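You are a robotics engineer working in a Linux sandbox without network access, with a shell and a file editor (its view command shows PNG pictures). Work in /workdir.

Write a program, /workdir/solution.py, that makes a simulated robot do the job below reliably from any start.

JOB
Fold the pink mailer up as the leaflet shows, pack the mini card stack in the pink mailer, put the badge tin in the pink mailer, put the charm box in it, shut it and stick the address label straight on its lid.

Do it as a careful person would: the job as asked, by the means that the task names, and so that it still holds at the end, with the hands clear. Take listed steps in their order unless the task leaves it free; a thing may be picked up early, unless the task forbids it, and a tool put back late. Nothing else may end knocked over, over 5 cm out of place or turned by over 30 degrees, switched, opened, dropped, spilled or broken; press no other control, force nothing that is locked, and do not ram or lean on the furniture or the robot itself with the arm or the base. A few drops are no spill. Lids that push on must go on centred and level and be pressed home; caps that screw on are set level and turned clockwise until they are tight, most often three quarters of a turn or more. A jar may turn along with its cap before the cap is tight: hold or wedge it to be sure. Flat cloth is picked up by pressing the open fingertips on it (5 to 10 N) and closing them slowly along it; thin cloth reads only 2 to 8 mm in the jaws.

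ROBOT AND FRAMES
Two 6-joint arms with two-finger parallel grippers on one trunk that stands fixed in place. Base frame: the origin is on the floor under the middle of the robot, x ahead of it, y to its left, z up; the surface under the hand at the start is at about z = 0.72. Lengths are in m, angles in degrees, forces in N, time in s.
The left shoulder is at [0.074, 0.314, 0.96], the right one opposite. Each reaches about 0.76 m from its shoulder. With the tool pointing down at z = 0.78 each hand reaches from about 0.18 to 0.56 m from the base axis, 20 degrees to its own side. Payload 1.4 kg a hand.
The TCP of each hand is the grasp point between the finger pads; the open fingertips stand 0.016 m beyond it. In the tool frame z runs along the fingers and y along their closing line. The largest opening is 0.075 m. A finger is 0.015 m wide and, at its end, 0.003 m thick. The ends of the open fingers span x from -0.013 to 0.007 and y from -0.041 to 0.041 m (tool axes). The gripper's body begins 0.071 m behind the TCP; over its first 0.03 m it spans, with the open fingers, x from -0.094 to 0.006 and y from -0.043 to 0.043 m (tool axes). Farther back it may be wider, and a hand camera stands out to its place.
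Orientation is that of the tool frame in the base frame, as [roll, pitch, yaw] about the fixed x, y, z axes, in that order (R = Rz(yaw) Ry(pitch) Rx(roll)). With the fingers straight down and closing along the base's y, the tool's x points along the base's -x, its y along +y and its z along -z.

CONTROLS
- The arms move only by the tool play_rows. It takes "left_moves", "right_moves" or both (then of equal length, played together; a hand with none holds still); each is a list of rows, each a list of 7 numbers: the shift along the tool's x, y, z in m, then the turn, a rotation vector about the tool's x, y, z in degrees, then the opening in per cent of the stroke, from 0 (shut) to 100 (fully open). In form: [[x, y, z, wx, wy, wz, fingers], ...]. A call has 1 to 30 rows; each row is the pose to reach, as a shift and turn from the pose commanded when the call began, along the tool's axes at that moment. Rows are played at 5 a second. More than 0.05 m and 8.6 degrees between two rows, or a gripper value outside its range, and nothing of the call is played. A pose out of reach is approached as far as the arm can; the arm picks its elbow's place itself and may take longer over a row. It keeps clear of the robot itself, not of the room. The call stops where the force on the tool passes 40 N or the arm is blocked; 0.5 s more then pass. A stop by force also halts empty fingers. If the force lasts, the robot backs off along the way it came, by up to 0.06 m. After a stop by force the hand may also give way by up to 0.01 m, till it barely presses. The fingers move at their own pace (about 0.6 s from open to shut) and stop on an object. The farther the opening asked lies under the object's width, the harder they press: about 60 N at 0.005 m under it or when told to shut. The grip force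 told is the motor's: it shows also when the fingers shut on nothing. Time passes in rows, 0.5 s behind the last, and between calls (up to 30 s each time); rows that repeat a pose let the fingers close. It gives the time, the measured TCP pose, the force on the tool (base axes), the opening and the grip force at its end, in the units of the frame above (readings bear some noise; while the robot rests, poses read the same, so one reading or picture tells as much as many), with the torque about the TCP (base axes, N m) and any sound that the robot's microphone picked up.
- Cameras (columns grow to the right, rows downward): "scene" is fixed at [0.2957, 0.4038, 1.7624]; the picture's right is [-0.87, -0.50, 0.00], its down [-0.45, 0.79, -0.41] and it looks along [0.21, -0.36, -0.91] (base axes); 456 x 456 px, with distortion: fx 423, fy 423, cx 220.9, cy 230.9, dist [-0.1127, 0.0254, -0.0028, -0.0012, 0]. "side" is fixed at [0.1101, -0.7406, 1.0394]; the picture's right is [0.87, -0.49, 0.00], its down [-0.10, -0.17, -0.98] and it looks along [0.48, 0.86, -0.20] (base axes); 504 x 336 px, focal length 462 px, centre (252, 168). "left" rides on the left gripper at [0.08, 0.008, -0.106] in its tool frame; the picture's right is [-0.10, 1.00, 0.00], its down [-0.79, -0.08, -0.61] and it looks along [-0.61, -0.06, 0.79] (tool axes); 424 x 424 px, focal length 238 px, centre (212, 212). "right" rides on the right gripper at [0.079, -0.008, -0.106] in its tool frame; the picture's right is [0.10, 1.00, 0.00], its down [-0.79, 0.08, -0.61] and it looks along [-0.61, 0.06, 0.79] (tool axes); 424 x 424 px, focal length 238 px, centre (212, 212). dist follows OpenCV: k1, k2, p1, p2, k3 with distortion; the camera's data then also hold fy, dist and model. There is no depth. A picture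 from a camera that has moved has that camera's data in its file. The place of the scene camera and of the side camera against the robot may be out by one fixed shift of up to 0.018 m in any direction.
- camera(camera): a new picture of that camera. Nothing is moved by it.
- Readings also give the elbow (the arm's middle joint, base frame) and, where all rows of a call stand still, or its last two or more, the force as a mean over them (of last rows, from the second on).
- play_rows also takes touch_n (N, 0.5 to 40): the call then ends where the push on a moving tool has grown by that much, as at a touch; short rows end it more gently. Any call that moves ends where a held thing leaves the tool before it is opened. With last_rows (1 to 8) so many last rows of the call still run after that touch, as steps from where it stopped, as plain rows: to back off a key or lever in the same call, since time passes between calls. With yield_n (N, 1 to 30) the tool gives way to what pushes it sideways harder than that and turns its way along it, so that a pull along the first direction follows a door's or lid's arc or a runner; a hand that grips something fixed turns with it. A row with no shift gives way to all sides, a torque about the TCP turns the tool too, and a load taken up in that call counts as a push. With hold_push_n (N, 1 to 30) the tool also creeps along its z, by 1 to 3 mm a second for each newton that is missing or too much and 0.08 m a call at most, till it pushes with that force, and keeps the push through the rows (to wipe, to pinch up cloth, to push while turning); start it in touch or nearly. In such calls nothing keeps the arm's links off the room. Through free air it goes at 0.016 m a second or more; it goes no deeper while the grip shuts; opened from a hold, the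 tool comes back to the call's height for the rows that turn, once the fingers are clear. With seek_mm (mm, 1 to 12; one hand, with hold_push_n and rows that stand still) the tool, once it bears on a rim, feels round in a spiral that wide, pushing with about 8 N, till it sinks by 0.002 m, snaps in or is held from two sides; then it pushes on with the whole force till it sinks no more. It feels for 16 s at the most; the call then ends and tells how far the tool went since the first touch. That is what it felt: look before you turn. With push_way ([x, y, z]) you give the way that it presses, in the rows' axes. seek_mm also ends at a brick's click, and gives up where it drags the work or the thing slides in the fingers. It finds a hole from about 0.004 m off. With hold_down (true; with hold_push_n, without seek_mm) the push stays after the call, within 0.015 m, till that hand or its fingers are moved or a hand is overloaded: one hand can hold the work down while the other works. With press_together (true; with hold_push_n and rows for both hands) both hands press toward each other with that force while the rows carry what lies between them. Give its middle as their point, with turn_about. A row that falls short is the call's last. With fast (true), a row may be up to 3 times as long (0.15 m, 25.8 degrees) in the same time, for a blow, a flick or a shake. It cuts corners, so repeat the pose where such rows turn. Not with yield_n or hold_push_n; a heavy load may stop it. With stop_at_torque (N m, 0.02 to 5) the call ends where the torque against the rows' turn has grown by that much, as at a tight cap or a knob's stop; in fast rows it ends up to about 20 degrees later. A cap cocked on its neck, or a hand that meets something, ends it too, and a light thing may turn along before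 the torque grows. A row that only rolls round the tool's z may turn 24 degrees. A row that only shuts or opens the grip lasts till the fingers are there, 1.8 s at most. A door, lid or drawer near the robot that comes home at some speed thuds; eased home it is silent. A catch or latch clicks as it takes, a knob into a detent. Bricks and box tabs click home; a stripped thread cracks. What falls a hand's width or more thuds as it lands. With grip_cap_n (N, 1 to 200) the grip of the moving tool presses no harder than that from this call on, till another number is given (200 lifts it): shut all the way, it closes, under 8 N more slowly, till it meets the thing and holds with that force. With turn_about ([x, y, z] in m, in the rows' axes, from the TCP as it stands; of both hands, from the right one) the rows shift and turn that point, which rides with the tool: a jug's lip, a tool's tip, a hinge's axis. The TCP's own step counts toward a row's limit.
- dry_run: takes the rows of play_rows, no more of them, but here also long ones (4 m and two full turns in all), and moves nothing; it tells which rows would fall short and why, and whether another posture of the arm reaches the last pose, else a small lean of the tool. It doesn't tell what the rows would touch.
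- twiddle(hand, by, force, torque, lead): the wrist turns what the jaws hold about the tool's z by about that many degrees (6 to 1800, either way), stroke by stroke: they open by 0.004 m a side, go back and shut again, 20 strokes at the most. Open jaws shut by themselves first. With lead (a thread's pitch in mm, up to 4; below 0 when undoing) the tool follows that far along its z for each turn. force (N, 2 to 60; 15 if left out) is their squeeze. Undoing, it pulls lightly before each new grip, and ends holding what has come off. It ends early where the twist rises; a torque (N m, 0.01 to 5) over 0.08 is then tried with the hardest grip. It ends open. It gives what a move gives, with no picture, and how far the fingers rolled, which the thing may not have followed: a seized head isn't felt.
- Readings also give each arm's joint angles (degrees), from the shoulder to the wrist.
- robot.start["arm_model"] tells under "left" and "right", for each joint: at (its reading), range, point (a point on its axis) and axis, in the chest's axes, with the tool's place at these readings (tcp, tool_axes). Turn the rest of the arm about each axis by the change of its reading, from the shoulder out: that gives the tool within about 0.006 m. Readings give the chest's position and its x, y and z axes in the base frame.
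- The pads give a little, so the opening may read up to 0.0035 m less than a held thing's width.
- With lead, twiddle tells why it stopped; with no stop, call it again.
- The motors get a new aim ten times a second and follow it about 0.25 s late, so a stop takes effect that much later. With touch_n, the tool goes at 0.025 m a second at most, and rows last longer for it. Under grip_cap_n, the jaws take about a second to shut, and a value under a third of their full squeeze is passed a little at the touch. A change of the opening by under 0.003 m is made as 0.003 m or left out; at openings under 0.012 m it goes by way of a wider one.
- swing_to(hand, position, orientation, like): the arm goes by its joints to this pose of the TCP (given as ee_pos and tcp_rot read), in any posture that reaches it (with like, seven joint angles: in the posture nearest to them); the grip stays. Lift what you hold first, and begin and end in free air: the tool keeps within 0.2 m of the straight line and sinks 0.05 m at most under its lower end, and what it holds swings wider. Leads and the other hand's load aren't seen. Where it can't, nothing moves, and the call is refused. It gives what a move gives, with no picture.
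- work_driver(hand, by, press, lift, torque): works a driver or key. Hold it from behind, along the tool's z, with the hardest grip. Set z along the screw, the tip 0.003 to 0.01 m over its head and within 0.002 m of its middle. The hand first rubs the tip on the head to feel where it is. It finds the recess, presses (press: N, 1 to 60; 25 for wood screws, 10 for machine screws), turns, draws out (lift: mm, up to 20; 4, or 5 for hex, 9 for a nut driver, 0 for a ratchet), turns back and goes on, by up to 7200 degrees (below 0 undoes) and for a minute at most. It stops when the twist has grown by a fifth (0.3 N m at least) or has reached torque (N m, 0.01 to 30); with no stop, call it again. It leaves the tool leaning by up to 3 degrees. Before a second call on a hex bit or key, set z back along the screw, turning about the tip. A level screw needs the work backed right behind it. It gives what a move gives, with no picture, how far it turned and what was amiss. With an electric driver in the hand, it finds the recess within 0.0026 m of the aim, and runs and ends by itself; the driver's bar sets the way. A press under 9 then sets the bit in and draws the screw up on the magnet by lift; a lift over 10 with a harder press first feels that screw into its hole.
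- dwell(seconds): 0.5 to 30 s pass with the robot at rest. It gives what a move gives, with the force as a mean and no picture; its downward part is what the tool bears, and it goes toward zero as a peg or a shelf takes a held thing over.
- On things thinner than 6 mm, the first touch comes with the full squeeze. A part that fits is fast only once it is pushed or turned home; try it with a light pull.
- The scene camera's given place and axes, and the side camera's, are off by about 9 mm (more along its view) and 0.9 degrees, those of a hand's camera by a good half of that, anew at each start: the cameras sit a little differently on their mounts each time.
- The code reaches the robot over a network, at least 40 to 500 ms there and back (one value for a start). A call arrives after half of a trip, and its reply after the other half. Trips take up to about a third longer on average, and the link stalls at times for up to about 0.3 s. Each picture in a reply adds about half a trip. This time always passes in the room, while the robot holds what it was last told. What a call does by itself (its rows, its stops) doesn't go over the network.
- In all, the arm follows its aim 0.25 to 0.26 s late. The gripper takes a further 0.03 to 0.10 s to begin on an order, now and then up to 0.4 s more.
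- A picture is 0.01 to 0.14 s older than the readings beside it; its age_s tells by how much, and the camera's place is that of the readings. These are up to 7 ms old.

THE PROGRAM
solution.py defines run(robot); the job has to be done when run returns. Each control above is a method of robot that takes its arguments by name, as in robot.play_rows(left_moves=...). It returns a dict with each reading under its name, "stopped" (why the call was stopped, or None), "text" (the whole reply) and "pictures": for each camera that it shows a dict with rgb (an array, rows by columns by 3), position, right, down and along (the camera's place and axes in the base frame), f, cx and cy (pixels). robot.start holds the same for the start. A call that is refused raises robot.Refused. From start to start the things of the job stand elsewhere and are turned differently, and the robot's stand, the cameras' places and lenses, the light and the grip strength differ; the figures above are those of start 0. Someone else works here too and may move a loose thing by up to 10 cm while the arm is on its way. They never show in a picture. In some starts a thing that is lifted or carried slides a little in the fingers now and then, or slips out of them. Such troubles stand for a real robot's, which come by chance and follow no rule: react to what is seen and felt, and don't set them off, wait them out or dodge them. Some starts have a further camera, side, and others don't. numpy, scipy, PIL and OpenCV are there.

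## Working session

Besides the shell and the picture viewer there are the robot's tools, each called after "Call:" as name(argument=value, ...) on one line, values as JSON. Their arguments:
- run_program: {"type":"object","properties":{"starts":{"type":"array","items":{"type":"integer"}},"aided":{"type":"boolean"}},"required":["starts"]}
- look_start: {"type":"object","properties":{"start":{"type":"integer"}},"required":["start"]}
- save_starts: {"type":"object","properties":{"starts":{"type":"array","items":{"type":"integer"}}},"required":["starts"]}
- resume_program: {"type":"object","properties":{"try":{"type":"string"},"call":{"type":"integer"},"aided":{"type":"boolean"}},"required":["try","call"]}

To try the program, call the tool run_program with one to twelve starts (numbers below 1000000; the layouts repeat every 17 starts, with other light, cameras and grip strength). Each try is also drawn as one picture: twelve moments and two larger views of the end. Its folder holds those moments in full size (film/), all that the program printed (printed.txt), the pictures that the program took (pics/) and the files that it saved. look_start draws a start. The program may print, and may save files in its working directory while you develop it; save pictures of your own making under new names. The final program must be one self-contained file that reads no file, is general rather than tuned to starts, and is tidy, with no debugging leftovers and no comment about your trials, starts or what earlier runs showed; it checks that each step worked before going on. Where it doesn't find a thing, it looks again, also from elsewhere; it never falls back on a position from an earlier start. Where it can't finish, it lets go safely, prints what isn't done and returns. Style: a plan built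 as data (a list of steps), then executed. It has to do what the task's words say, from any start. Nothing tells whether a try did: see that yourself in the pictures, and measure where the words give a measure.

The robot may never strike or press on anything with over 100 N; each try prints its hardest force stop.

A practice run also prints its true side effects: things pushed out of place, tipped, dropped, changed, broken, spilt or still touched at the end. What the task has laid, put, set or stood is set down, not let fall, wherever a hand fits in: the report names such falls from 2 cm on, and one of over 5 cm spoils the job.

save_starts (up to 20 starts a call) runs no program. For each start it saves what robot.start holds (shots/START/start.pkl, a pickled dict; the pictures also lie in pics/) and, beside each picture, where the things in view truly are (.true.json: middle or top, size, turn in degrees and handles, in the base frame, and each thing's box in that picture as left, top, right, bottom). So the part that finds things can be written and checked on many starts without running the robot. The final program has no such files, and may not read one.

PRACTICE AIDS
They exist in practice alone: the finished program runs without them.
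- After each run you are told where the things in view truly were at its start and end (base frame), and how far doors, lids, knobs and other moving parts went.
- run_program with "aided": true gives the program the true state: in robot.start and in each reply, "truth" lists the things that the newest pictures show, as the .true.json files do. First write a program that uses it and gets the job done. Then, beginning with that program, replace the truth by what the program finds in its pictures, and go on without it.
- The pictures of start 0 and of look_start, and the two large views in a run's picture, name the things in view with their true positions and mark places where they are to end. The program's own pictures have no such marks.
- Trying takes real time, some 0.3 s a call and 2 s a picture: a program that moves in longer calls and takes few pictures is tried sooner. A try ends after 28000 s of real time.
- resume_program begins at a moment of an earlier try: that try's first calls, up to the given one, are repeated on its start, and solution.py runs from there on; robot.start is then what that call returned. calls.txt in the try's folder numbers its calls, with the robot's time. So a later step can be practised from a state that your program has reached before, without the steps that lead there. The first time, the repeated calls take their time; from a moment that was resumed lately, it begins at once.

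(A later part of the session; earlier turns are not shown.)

```bash
cd /workdir && cat dev/sim.py
```

```text
"""Local stand-in for the robot: my own rough model, for trying paths before the real simulator."""
import numpy as np, mujoco as mj, pickle, json, glob, cv2, sys, os, copy
from scipy.spatial.transform import Rotation as Rot
from scipy.spatial import ConvexHull
HERE=os.path.dirname(os.path.abspath(__file__))
exec(open(HERE+'/lib0.py').read().split('class Bot')[0]); exec(open(HERE+'/kin.py').read())
KP=np.array([80,80,80,20,20,20.]); KV=np.array([5,5,5,1.5,1.5,1.5]); DEAD=np.array([.27,.68,.42,.4,.5,.4])
STIFF=float(os.environ.get('STIFF',1)); SOLREF=float(os.environ.get('SOLREF',.005)); HEAVY=float(os.environ.get('HEAVY',8)); T=0.0029; H=('left','right'); DT=0.002
f=lambda v:' '.join('%.6g'%x for x in np.ravel(v))
def quat(R): return f(np.roll(Rot.from_matrix(R).as_quat(),1))
def truth_of(s):
    D={}
    for p in glob.glob(f'{HERE}/../shots/{s}/pics/*.true.json'):
        d=json.load(open(p))
        for t in (d if isinstance(d,list) else d.get('things',d)): D[t['name']]=t
    return D
def rect(a0,a1,w): return [(a0,-w),(a1,-w),(a1,w),(a0,w)]
# name: parent, hinge place in parent (u,v), turn of u axis, outline (u out from hinge, v along it) in mm, hinge length
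def panels():
    P={'base':(None,(0,0),0,rect(-51.5,51.5,88.2),0)}
    P['front wall']=('base',(-51.5,0),180,rect(0,62.5,84.9),170)
    P['back wall']=('base',(51.5,0),0,rect(0,63.3,84.9),170)
    P['lid']=('back wall',(63.3,0),0,rect(0,99.8,77.3),154)
    P['tuck flap']=('lid',(99.8,0),0,[(0,-72.5),(38.5,-72.5),(50.5,-67.5),(55.5,-55.5),(55.5,55.5),(50.5,67.5),(38.5,72.5),(0,72.5)],148)
    for n,s in(('left',1),('right',-1)):
        ear=[(0,3.3),(43,3.3),(47,7),(47,44.8),(21.2,59.7),(0,59.7)]
        P[n+' front ear']=('front wall',(0,-s*84.9),-s*90,[(u,s*v) for u,v in ear],58)
        P[n+' back ear']=('back wall',(0,s*84.9),s*90,[(u,-s*v) for u,v in ear],58)
        P[n+' outer wall']=('base',(0,s*88.25),s*90,rect(0,63,53),103)
        P[n+' wall top']=(n+' outer wall',(63,0),0,rect(0,7,49),100)
        P[n+' inner wall']=(n+' wall top',(7,0),0,[(0,-49),(60.4,-46),(60.4,46),(0,49)],96)
        P[n+' lid wing']=('lid',(0,s*77.3),s*90,[(u,-s*v) for u,v in[(0,.8),(12,5.4),(24,11.2),(38,23.6),(53.4,43.6),(53.4,73.3),(0,92.5)]],93)
    return P
PAN=panels()
def finger(sg):
    a=[(x,sg*y,0.016-h) for h,x,y in[(0,-.005,0),(0,.007,0),(0,-.005,.003),(0,.007,.003),(.041,-.031,0),(.041,-.031,.006),(.041,.007,0),(.041,.007,.0145)]]
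    b=[(x,sg*y,0.016-h) for h,x,y in[(.041,-.031,0),(.041,-.031,.006),(.041,.007,0),(.041,.007,.0145),(.06,-.084,0),(.06,-.084,.005),(.07,-.094,0),(.07,-.094,.006),(.07,.007,0),(.07,.007,.022)]]
    return a,b
def hands_model(ch,h):
    """Capsules (link index, a, b, radius) in the model's reference posture."""
    p=ch.pt; t=lambda *v: ch.tcp+ch.R0@A(*v); up=np.cross(ch.ax[2],p[3]-p[2]); up/=np.linalg.norm(up); up*=np.sign(up[2]); cy=.008 if h=='left' else -.008
    return [(1,p[1],p[2],.036),(2,p[2]+0.03*up,p[3],.033),(3,p[3]-.012*ch.ax[3],p[3]+.012*ch.ax[3],.033),(3,p[4]-.012*ch.ax[4],p[4]+.01*ch.ax[4],.031),(4,t(-.044,0,-.2),t(-.044,0,-.15),.03),(5,t(-.044,0,-.15),t(-.044,0,-.105),.03),(5,t(-.02,cy,-.125),t(.07,cy,-.112),.005),(5,t(.08,cy,-.106),t(.088,cy,-.115),.014)]
sh=lambda n:n[0]+n.split('_',1)[1] if '_f1' in n or '_f-' in n or '_cap' in n or 'rail' in n else ''.join(w[0] for w in n.split('_')) if '_' in n else n
class Refused(Exception): pass
class Sim:
    Refused=Refused
    def __init__(s,layout=6,pose=None,err=0,seed=0,mu_table=0.6,mu_card=0.4,mu_finger=1.0,items=True):
        s.S0=S=pickle.load(open(f'{HERE}/../shots/{layout}/start.pkl','rb')); s.T0=TR=truth_of(layout); s.rng=np.random.default_rng(seed)
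        s.ch={h:Chain(S['arm_model'][h],np.array(S['chest position'])) for h in H}
        m=TR['pink mailer']; x,y,az=pose or (m['centre'][0],m['centre'][1],m['yaw']+90)
        meshes=[]; s.col={}
        def mesh(n,v): meshes.append(f'<mesh name="{n}" vertex="{f(v)}"/>'); return n
        def body(n):
            par,(u,v),tn,poly,L=PAN[n]; k=n.replace(' ','_')
            g=mesh(k,[(a/1e3,b/1e3,z) for a,b in poly for z in(-T/2,T/2)])
            kids=''.join(body(c) for c in PAN if PAN[c][0]==n)
            geo=f'<geom name="{k}" class="card" type="mesh" mesh="{g}"/>'
            if len(poly)==4 and 'inner' not in n: geo=f'<geom name="{k}" class="card" type="box" pos="{(poly[0][0]+poly[1][0])/2e3} 0 0" size="{(poly[1][0]-poly[0][0])/2e3} {poly[2][1]/1e3} {T/2}"/>'
            if par is None: return f'<body name="{k}" pos="{x} {y} {0.72+T/2}" euler="0 0 {az}" gravcomp="{1-1/HEAVY}"><freejoint name="box"/>{geo}{kids}</body>'
            K=0.0017*57.3*L/100
            return f'<body name="{k}" pos="{u/1e3} {v/1e3} 0" euler="0 0 {tn}" gravcomp="{1-1/HEAVY}"><joint name="{k}" axis="0 -1 0" range="-30 174" stiffness="{K}" damping="{K*0.04}" frictionloss="{K/57.3}" armature="1e-5" solreffriction="0.004 1" solimpfriction="0.99 0.999 0.001"/>{geo}{kids}</body>'
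        arms=''; act=''; eq=''
        for h in H:
            ch=s.ch[h]; caps=hands_model(ch,h); o=''; prev=np.zeros(3)
            for i in range(6):
                o+=f'<body name="{h}{i}" pos="{f(ch.pt[i]-prev)}" gravcomp="1"><inertial pos="{f((ch.pt[min(i+1,5)]-ch.pt[i])/2)}" mass="{[.2,1.3,.9,.45,.35,.4][i]}" diaginertia=".002 .002 .002"/><joint name="{h}{i}" axis="{f(ch.ax[i])}" armature="{.032 if i<3 else .004}" frictionloss="{KP[i]*np.radians(DEAD[i])}" solimpfriction="0.99 0.999 0.001" solreffriction="0.004 1"/>'
                for j,(k,a,b,r) in enumerate(caps):
                    if k==i: o+=f'<geom name="{h}_cap{j}" class="arm" type="capsule" fromto="{f(a-ch.pt[i])} {f(b-ch.pt[i])}" size="{r}"/>'
                prev=ch.pt[i]; act+=f'<position joint="{h}{i}" kp="{KP[i]}" kv="{KV[i]}"/>'
            o+=f'<body name="{h}_tool" pos="{f(ch.tcp-prev)}" quat="{quat(ch.R0)}" gravcomp="1"><inertial pos="-.04 0 -.08" mass=".1" diaginertia="1e-4 1e-4 1e-4"/><geom name="{h}_rail" class="arm" type="mesh" mesh="{mesh(h+"rail",[(a,b,c) for a in(-.094,.006) for b in(-.043,.043) for c in(-.054,-.084)])}"/>'
            for sg in(1,-1):
                o+=f'<body name="{h}_f{sg}" gravcomp="1"><inertial pos="0 0 -.03" mass=".07" diaginertia="5e-5 5e-5 5e-5"/><joint name="{h}_f{sg}" type="slide" axis="0 {sg} 0" range="0 .0375" armature=".5"/>'+''.join(f'<geom name="{h}_f{sg}_{j}" class="arm" type="mesh" mesh="{mesh(f"{h}f{sg}{j}",v)}"/>' for j,v in enumerate(finger(sg)))+'</body>'
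            arms+=o+'</body>'*7
            eq+=f'<joint joint1="{h}_f1" joint2="{h}_f-1" solref=".004 1" solimp=".99 .999 .001"/>'
        for h in H: act+=f'<position name="{h}g" joint="{h}_f1" kp="48000" kv="400" forcerange="-120 120"/>'
        room='<geom name="table" class="room" type="box" pos=".65 0 .7" size=".6 .9 .02" rgba=".72 .6 .42 1"/><geom name="beam" class="room" type="box" pos=".055 0 .85" size=".11 .4 .025" rgba=".2 .2 .2 1"/>'
        if 'address label' in TR:
            l=TR['address label']; room+=f'<body pos="{f(l["centre"][:2])} .757" euler="0 0 {l["yaw"]+90}"><geom name="feeder" class="room" type="box" pos=".044 0 0" size=".06 .059 .037" rgba=".2 .22 .25 1"/><geom name="label" class="room" type="box" pos="0 0 .038" size=".039 .027 .0005" rgba="1 1 1 1"/></body>'
        s.items=[]
        for n,c in(('mini card stack','.9 .9 .85'),('badge tin','.9 .75 .1'),('charm box','.4 .2 .6')):
            if items and n in TR:
                t=TR[n]; z=np.array(t['size'])/2; s.items.append(n)
                g=f'type="cylinder" size="{z[0]} {z[2]}"' if 'tin' in n else f'type="box" size="{f(z)}"'
                room+=f'<geom class="room" type="box" pos="{f(t["centre"][:2])} .723" euler="0 0 {t["yaw"]}" size=".055 .05 .003" rgba=".15 .25 .45 1"/><body name="{n}" pos="{f(t["centre"])}" euler="0 0 {t["yaw"]}"><freejoint/><geom name="{n}" {g} mass=".04" contype="2" conaffinity="7" friction="{mu_card}" rgba="{c} 1"/></body>'
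        ex=''.join(f'<exclude body1="{a}" body2="{b}"/>' for a,b in[('back_wall','left_lid_wing'),('back_wall','right_lid_wing'),('left_outer_wall','left_inner_wall'),('right_outer_wall','right_inner_wall')])
        xml=f'''<mujoco><option timestep="{DT}" integrator="implicitfast" cone="elliptic" impratio="20"><flag multiccd="enable"/></option>
        <default><geom solref="{SOLREF} 1" solimp=".99 .999 .0003" condim="3"/>
        <default class="card"><geom density="{110*HEAVY}" contype="2" conaffinity="7" friction="{mu_card}" rgba=".88 .6 .7 1"/></default>
        <default class="room"><geom contype="1" conaffinity="6" friction="{mu_table}"/></default>
        <default class="arm"><geom contype="4" conaffinity="3" friction="{mu_finger} .005" condim="4" mass="0" rgba=".15 .15 .16 1"/></default></default>
        <worldbody>{room}{body('base')}{arms}</worldbody><asset>{''.join(meshes)}</asset><contact>{ex}</contact><equality>{eq}</equality><actuator>{act}</actuator></mujoco>'''
        s.m=M=mj.MjModel.from_xml_string(xml); s.d=D=mj.MjData(M)
        for n in PAN: M.body_invweight0[M.body(n.replace(' ','_')).id]*=STIFF
        s.hn=[n for n in PAN if n!='base']; s.hq=np.array([M.joint(n.replace(' ','_')).qposadr[0] for n in s.hn]); s.rest=np.zeros(len(s.hn))
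        s.qa={h:np.array([M.joint(f'{h}{i}').qposadr[0] for i in range(6)]) for h in H}
        s.off={h:s.rng.normal(size=6)*err*A(.3,.4,.6,1.2,1.2,1.5) for h in H}
        s.aim={h:s.ch[h].at.copy() for h in H}; s.flt={h:s.aim[h].copy() for h in H}; s.cmd={h:s.ch[h].fk(s.aim[h]) for h in H}; s.g={h:100. for h in H}; s.gf=dict(s.g); s.cap={h:60 for h in H}
        for h in H:
            D.qpos[s.qa[h]]=np.radians(s.off[h])
            for sg in(1,-1): D.joint(f'{h}_f{sg}').qpos=.0375
        s.latched=set(); s.hits={}; s.n=0; s.film=[]; s.filming=0; s.near={}; s.verbose=True; s.polys=None
        s.cams={c:{k:v for k,v in S['pictures'][c].items() if k!='rgb'} for c in('scene','side') if c in S['pictures']}
        s.step(0.1); s.start=s.reply(); s.start['arm_model']=S['arm_model']; s.start['pictures']={h:s.cam(h,False) for h in H}; s.render=True
    # state
    def snap(s): return pickle.dumps(({k:getattr(s,k) for k in('rest','aim','flt','cmd','g','gf','cap','latched','n')},s.d.qpos.copy(),s.d.qvel.copy(),s.d.time))
    def load(s,b):
        k,q,v,t=pickle.loads(b); s.__dict__.update(k); s.d.qpos[:]=q; s.d.qvel[:]=v; s.d.time=t; s.m.qpos_spring[s.hq]=np.radians(s.rest); mj.mj_forward(s.m,s.d); s.step(.02); s.start=s.reply(); s.start['arm_model']=s.S0['arm_model']
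    def set(s,**a):
        for n,v in a.items():
            i=[''.join(w[0] for w in x.split()) for x in s.hn].index(n); s.rest[i]=v; s.d.qpos[s.hq[i]]=np.radians(v)
        s.m.qpos_spring[s.hq]=np.radians(s.rest); mj.mj_forward(s.m,s.d)
    def q(s,h): return np.degrees(s.d.qpos[s.qa[h]])+s.ch[h].at-s.off[h]
    def ang(s): return dict(zip(s.hn,np.degrees(s.d.qpos[s.hq])))
    def step(s,t):
        M,D=s.m,s.d
        for _ in range(int(round(t/.02))):
            for k,h in enumerate(H):
                s.flt[h]+=(s.aim[h]-s.flt[h])*.12; D.ctrl[6*k:6*k+6]=np.radians(s.flt[h]-s.ch[h].at+s.off[h])
                s.gf[h]+=np.clip(s.g[h]-s.gf[h],-3.4 if s.gf[h]>20 else -1,3.4); D.ctrl[12+k]=s.gf[h]*.000375; M.actuator_forcerange[12+k,0]=-2*min(30,s.cap[h])
            th=np.degrees(D.qpos[s.hq]); r=s.rest
            r[:]=np.maximum(r,np.where(th>7,.5*(th-7),-99)); r+=np.maximum(0,np.where(th>7,.68*(th-7),-99)-r)*.02/11; r[:]=np.minimum(r,th+21)
            for n in('left','right'):
                i=[s.hn.index(n+x) for x in(' outer wall',' wall top',' inner wall')]
                if n not in s.latched and abs(th[i[0]]-90)<8 and th[i].sum()>266: s.latched.add(n); s.sound='click'
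                if n in s.latched: r[i]=90
            M.qpos_spring[s.hq]=np.radians(r); mj.mj_step(M,D,10)
            for g1,g2 in D.contact.geom[:D.ncon]:
                if M.geom_contype[g1]==4 or M.geom_contype[g2]==4:
                    a,b=(g1,g2) if M.geom_contype[g1]==4 else (g2,g1); s.hits[(M.geom(a).name,M.geom(b).name or 'mat')]=1
            if getattr(s,'log',None) and s.log[0]<D.time<s.log[1] and int(D.time/s.log[2]+1e-6)!=int((D.time-.02)/s.log[2]+1e-6):
                t=s.truth()[0]; print('  t%.1f'%D.time,(np.array(t['centre'])*1e3).round(0),round(t['yaw']+90),t['tilt'],' '.join(''.join(w[0] for w in n.split())+'=%.0f'%a for n,a in s.ang().items() if abs(a)>3),' '.join('%s:%s=%.0f'%(sh(a),sh(b),v) for (a,b),v in s.contacts().items()))
            if s.filming and int(D.time/s.filming+1e-6)!=int((D.time-.02)/s.filming+1e-6): s.film.append(s.view())
    def contacts(s,least=1):
        o={}; F=np.zeros(6)
        for i in range(s.d.ncon):
            mj.mj_contactForce(s.m,s.d,i,F); k=tuple(s.m.geom(g).name for g in s.d.contact.geom[i]); o[k]=o.get(k,0)+F[0]
        return {k:round(v,1) for k,v in o.items() if v>least}
    def wrench(s,h):
        J=s.ch[h].fk(s.q(h),True)[2]; return -np.linalg.lstsq(J.T,s.d.actuator_force[6*H.index(h):][:6],rcond=1e-3)[0]
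    def clearance(s):
        M=s.m; G={h:[i for i in range(M.ngeom) if M.geom(i).name.startswith(h) and M.geom_contype[i]==4] for h in H}; best=(1,'','')
        pairs=[(a,b) for a in G['left'] for b in G['right']]+[(a,M.geom('beam').id) for h in H for a in G[h] if 'cap0' not in M.geom(a).name]
        for a,b in pairs:
            if np.linalg.norm(s.d.geom_xpos[a]-s.d.geom_xpos[b])-M.geom_rbound[a]-M.geom_rbound[b]>.06: continue
            d=mj.mj_geomDistance(M,s.d,a,b,.1,None)
            if 0!=d<best[0]: best=(round(d,3),M.geom(a).name,M.geom(b).name)
        return best
    def truth(s):
        D=s.d; o=[]
        for n,k in[('pink mailer','base')]+[(n,n) for n in s.items]:
            b=D.body(k); R=b.xmat.reshape(3,3); o.append({'name':n,'centre':b.xpos.round(4).tolist(),'yaw':round(np.degrees(np.arctan2(R[1,0],R[0,0]))-(90 if k=='base' else 0),1),'tilt':round(np.degrees(np.arccos(min(1,R[2,2]))),1),'size':s.T0[n]['size']})
        for n,a in s.ang().items():
            b=D.body(n.replace(' ','_')); o.append({'name':'pink mailer '+n,'now':round(a,1),'pivot':b.xpos.round(4).tolist(),'axis':(-b.xmat.reshape(3,3)[:,1]).round(3).tolist(),'centre':b.xipos.round(4).tolist()})
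        if 'address label' in s.T0: o.append(s.T0['address label'])
        return o
    def reply(s,stopped=None):
        r={'stopped':stopped,'text':'','time_s':round(s.d.time,1),'pictures':{},'truth':s.truth(),'chest position':s.S0['chest position'],'chest axes':s.S0['chest axes']}
        for k,h in enumerate(H):
            q=s.q(h); p,R=s.ch[h].fk(q); w=s.wrench(h)+s.rng.normal(size=6)*A(.5,.5,.5,.02,.02,.02)
            r.update({h+'_ee_pos':p.round(4).tolist(),h+'_tcp_rot':np.round(rpy_of(R),1).tolist(),h+'_contact_force':w[:3].round(1).tolist(),h+'_wrist_torque':w[3:].round(2).tolist(),h+'_grip_width':round(2*s.d.joint(h+'_f1').qpos[0],4),h+'_finger_force':round(abs(s.d.actuator_force[12+k])/2,1),h+'_joint angles':np.insert(q,2,0).round(1).tolist()})
        if s.__dict__.pop('sound',None): r['sound']='a click'
        return r
    def done(s,stopped=None):
        s.n+=1; return s.reply(stopped)
    def note(s,*a):
        if s.verbose: print('   [sim #%d]'%(s.n+1),*a)
    def check(s):
        c=s.clearance()
        if c[0]<s.near.get('d',1): s.near={'d':c[0],'who':c[1:],'call':s.n+1}
    def play_rows(s,left_moves=None,right_moves=None,fast=False,grip_cap_n=None,touch_n=None):
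        rows={h:np.array(v,float) for h,v in zip(H,(left_moves,right_moves)) if v}; n=len(next(iter(rows.values()))); lim=3 if fast else 1
        for h,v in rows.items():
            w=np.vstack([np.zeros(7),v]); dr=[np.degrees((Rot.from_rotvec(np.radians(a[3:6])).inv()*Rot.from_rotvec(np.radians(b[3:6]))).magnitude()) for a,b in zip(w,w[1:])]
            if len(v)!=n or n>30 or np.linalg.norm(np.diff(w[:,:3],axis=0),axis=1).max()>.05*lim or max(dr)>8.6*lim or v[:,6].min()<0 or v[:,6].max()>100: raise Refused('bad rows')
            if grip_cap_n: s.cap[h]=min(60,grip_cap_n)
        s.step(.2); c0=dict(s.cmd); F0={h:s.wrench(h)[:3] for h in rows}; stopped=None; short=None
        for i in range(n):
            qs={}
            for h,v in rows.items():
                p=c0[h][0]+c0[h][1]@v[i,:3]; R=c0[h][1]@fromrv(v[i,3:6]); q,e=s.ch[h].ik(p,R,s.aim[h])
                if e>3e-3 and not short: short=f'{h} row {i+1} short {e:.3f} q {q.round(0)}'; s.note(short)
                qs[h]=(s.aim[h],q); s.cmd[h]=(p,R); s.g[h]=v[i,6]
            for a in(.5,1):
                for h,(q0,q1) in qs.items(): s.aim[h]=q0+a*(q1-q0)
                s.step(.1)
                for h in rows:
                    if np.linalg.norm(s.wrench(h)[:3])>40 or touch_n and np.linalg.norm(s.wrench(h)[:3]-F0[h])>touch_n: stopped='force on '+h
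                if stopped: break
            s.check()
            if stopped:
                s.note('row',i,{h:s.wrench(h).round(1).tolist() for h in H},s.contacts())
                for h in rows: s.aim[h]=s.q(h); s.cmd[h]=s.ch[h].fk(s.aim[h])
                break
        s.step(.5); r=s.done(stopped)
        if short: r['hand out of reach']=short
        return r
    def swing_to(s,hand,position,orientation,like=None):
        p,R=np.array(position),R_of(orientation); q,e=s.ch[hand].ik(p,R,s.aim[hand] if like is None else np.array(like)[[0,1,3,4,5,6]])
        if e>2e-3: q,e=s.ch[hand].ik(p,R)
        if e>2e-3: raise Refused(f'no way there {e:.3f} {q.round(0)}')
        q0=s.aim[hand]; n=int(np.abs(q-q0).max()/5)+5
        for i in range(1,n+1): s.aim[hand]=q0+(q-q0)*(1-np.cos(np.pi*i/n))/2; s.step(.1); s.check()
        s.cmd[hand]=(p,R); s.step(.5); return s.done()
    def dwell(s,seconds): s.step(seconds); return s.done()
    def cam(s,c,true=True):
        if c not in H: return s.cams[c]
        sg=1 if c=='left' else -1; b=s.d.body(c+'_tool'); p,R=(b.xpos,b.xmat.reshape(3,3)) if true else s.ch[c].fk(s.q(c))
        z=A(-.607,-.06*sg,.792); z/=np.linalg.norm(z); x=A(-.1*sg,1,0); x-=z*(x@z); x/=np.linalg.norm(x)
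        return dict(position=p+R@A(.0795,.008*sg,-.106),right=R@x,down=R@np.cross(z,x),along=R@z,f=238,cx=212,cy=212)
    def camera(s,camera):
        s.step(.2); r=s.done()
        if getattr(s,'render',False):
            size={'scene':(456,456),'side':(504,336)}.get(camera,(424,424)); c=dict(s.cam(camera)); c.update(f=2*c['f'],cx=2*c['cx'],cy=2*c['cy']); r['pictures'][camera]=dict(s.cam(camera,False),dist=None,fy=s.cam(camera)['f'],rgb=cv2.resize(s.draw(c,(2*size[0],2*size[1]),skip=camera+'_cap'),size,interpolation=cv2.INTER_AREA))
        else: r['pictures'][camera]=s.cam(camera,False)
        return r
    # drawing
    def shapes(s):
        M=s.m; s.polys=[]
        for i in range(M.ngeom):
            z=M.geom_size[i]; t=M.geom_type[i]; ring=lambda r,h,n=10:[(r*np.cos(a),r*np.sin(a),h) for a in np.arange(n)*2*np.pi/n]
            if t==6: v=np.array([(a,b,c) for a in(-1,1) for b in(-1,1) for c in(-1,1)])*z
            elif t==5: v=np.array(ring(z[0],z[1],20)+ring(z[0],-z[1],20))
            elif t==3: v=np.array(ring(z[0],z[1]+z[0]*.3,8)+ring(z[0],-z[1]-z[0]*.3,8)+ring(z[0]*.5,z[1]+z[0],8)+ring(z[0]*.5,-z[1]-z[0],8))
            else: k=M.geom_dataid[i]; v=M.mesh_vert[M.mesh_vertadr[k]:][:M.mesh_vertnum[k]].astype(float)
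            F=[]
            for e in np.unique(ConvexHull(v).equations.round(4),axis=0):
                w=v[np.abs(v@e[:3]+e[3])<1e-4]
                if len(w)<3: continue
                c=w-w.mean(0); a=c[0]/np.linalg.norm(c[0]); F.append((e[:3],w[np.argsort(np.arctan2(c@np.cross(e[:3],a),c@a))]))
            s.polys.append(F)
    def draw(s,c,size,skip='zzz',edges=False):
        if s.polys is None: s.shapes()
        W,Hh=size; im=np.full((Hh,W,3),90,'uint8'); zb=np.zeros((Hh,W),'float32'); C=np.array([c['right'],c['down'],c['along']],float); o=np.array(c['position'])
        for i,F in enumerate(s.polys):
            nm=s.m.geom(i).name
            if nm.startswith(skip) or(edges and(nm=='beam' or nm[-4:] in('cap0','cap1'))): continue
            R=s.d.geom_xmat[i].reshape(3,3); t=C@(s.d.geom_xpos[i]-o); CR=C@R; col=s.m.geom_rgba[i,:3]*255
            if edges and s.m.geom_contype[i]==4: col=A(90,120,170) if nm.startswith('left') else A(90,160,110)
            for nrm,w in F:
                v=w@CR.T+t; n=CR@nrm; d=n@v[0]
                if d>=-1e-6 or v[:,2].max()<.02: continue
                if v[:,2].min()<.02:
                    u=[]
                    for a,b in zip(v,np.roll(v,-1,0)):
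                        if a[2]>=.02: u.append(a)
                        if(a[2]<.02)!=(b[2]<.02): u.append(a+(b-a)*(.02-a[2])/(b[2]-a[2]))
                    v=np.array(u)
                uv=v[:,:2]/v[:,2:]*c['f']+(c['cx']-.5,c['cy']-.5); x0,y0=np.clip(np.floor(uv.min(0)),0,size).astype(int); x1,y1=np.clip(np.ceil(uv.max(0))+1,0,size).astype(int)
                if x1<=x0 or y1<=y0: continue
                mk=np.zeros((y1-y0,x1-x0),'uint8'); pts=np.round((uv-(x0,y0))*16).astype('int32'); cv2.fillConvexPoly(mk,pts,1,8,4)
                if edges: cv2.polylines(mk,[pts],True,2,1,8,4)
                iz=np.clip(((np.arange(x0,x1)-c['cx'])[None]*n[0]/c['f']+(np.arange(y0,y1)-c['cy'])[:,None]*n[1]/c['f']+n[2])/d,1/v[:,2].max(),1/v[:,2].min())
                k=(mk>0)&(iz>zb[y0:y1,x0:x1]); zb[y0:y1,x0:x1][k]=iz[k]; sh=(A(235,230,225) if col[0]>220 and col[1]<160 and abs(n@CR[:,np.ptp(np.vstack([x for _,x in F]),axis=0).argmin()])<.5 else col)*(.72+.28*((R@nrm)@A(-.35,-.3,.88)))
                im[y0:y1,x0:x1][k]=sh; im[y0:y1,x0:x1][k&(mk==2)]=sh*(.5 if edges else .9)
        return im
    eye=(-150,35,.62); focus=(0,0,.06); vsize=(330,270)
    def view(s,eye=None,focus=None):
        az,el,dist=eye or s.eye; z=-(rot('z',az)@rot('y',-el))[:,0]; x=np.cross(z,A(0,0,1)); x/=np.linalg.norm(x); b=s.d.body('base').xpos
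        t=A(b[0],b[1],.72)+(focus or s.focus); W,Hh=s.vsize
        im=s.draw(dict(position=t-dist*z,right=x,down=np.cross(z,x),along=z,f=W*1.5,cx=W/2,cy=Hh/2),s.vsize,edges=True)
        cv2.putText(im,'#%d %.1fs'%(s.n+1,s.d.time),(3,12),0,.4,(255,255,0)); return im
    def sheet(s,path,ims=None,cols=4,most=16):
        ims=ims or s.film
        if len(ims)>most: ims=[ims[int(round(i))] for i in np.linspace(0,len(ims)-1,most)]
        ims=list(ims)+[ims[0]*0]*(-len(ims)%cols); cv2.imwrite(path,np.vstack([np.hstack(ims[i:i+cols]) for i in range(0,len(ims),cols)])[...,::-1])
if __name__=='__main__':
    import time
    s=Sim(6); t=time.time(); s.dwell(2); print(time.time()-t, sum(s.m.body(n.replace(' ','_')).mass[0] for n in PAN))
    a=s.view((-150,50,.9)); s.set(fw=90,bw=90,rfe=90,rbe=90,lfe=80,lbe=70,row=90,rwt=90,riw=90,low=30,lwt=30,liw=30,rlw=90,llw=90,tf=100); s.step(.5); t=time.time()
    s.sheet(HERE+'/../v/a.png',[a,s.view(),s.view((-90,10,.9)),s.view((180,85,.6))]); print(time.time()-t, {k:round(v) for k,v in s.ang().items()})
```

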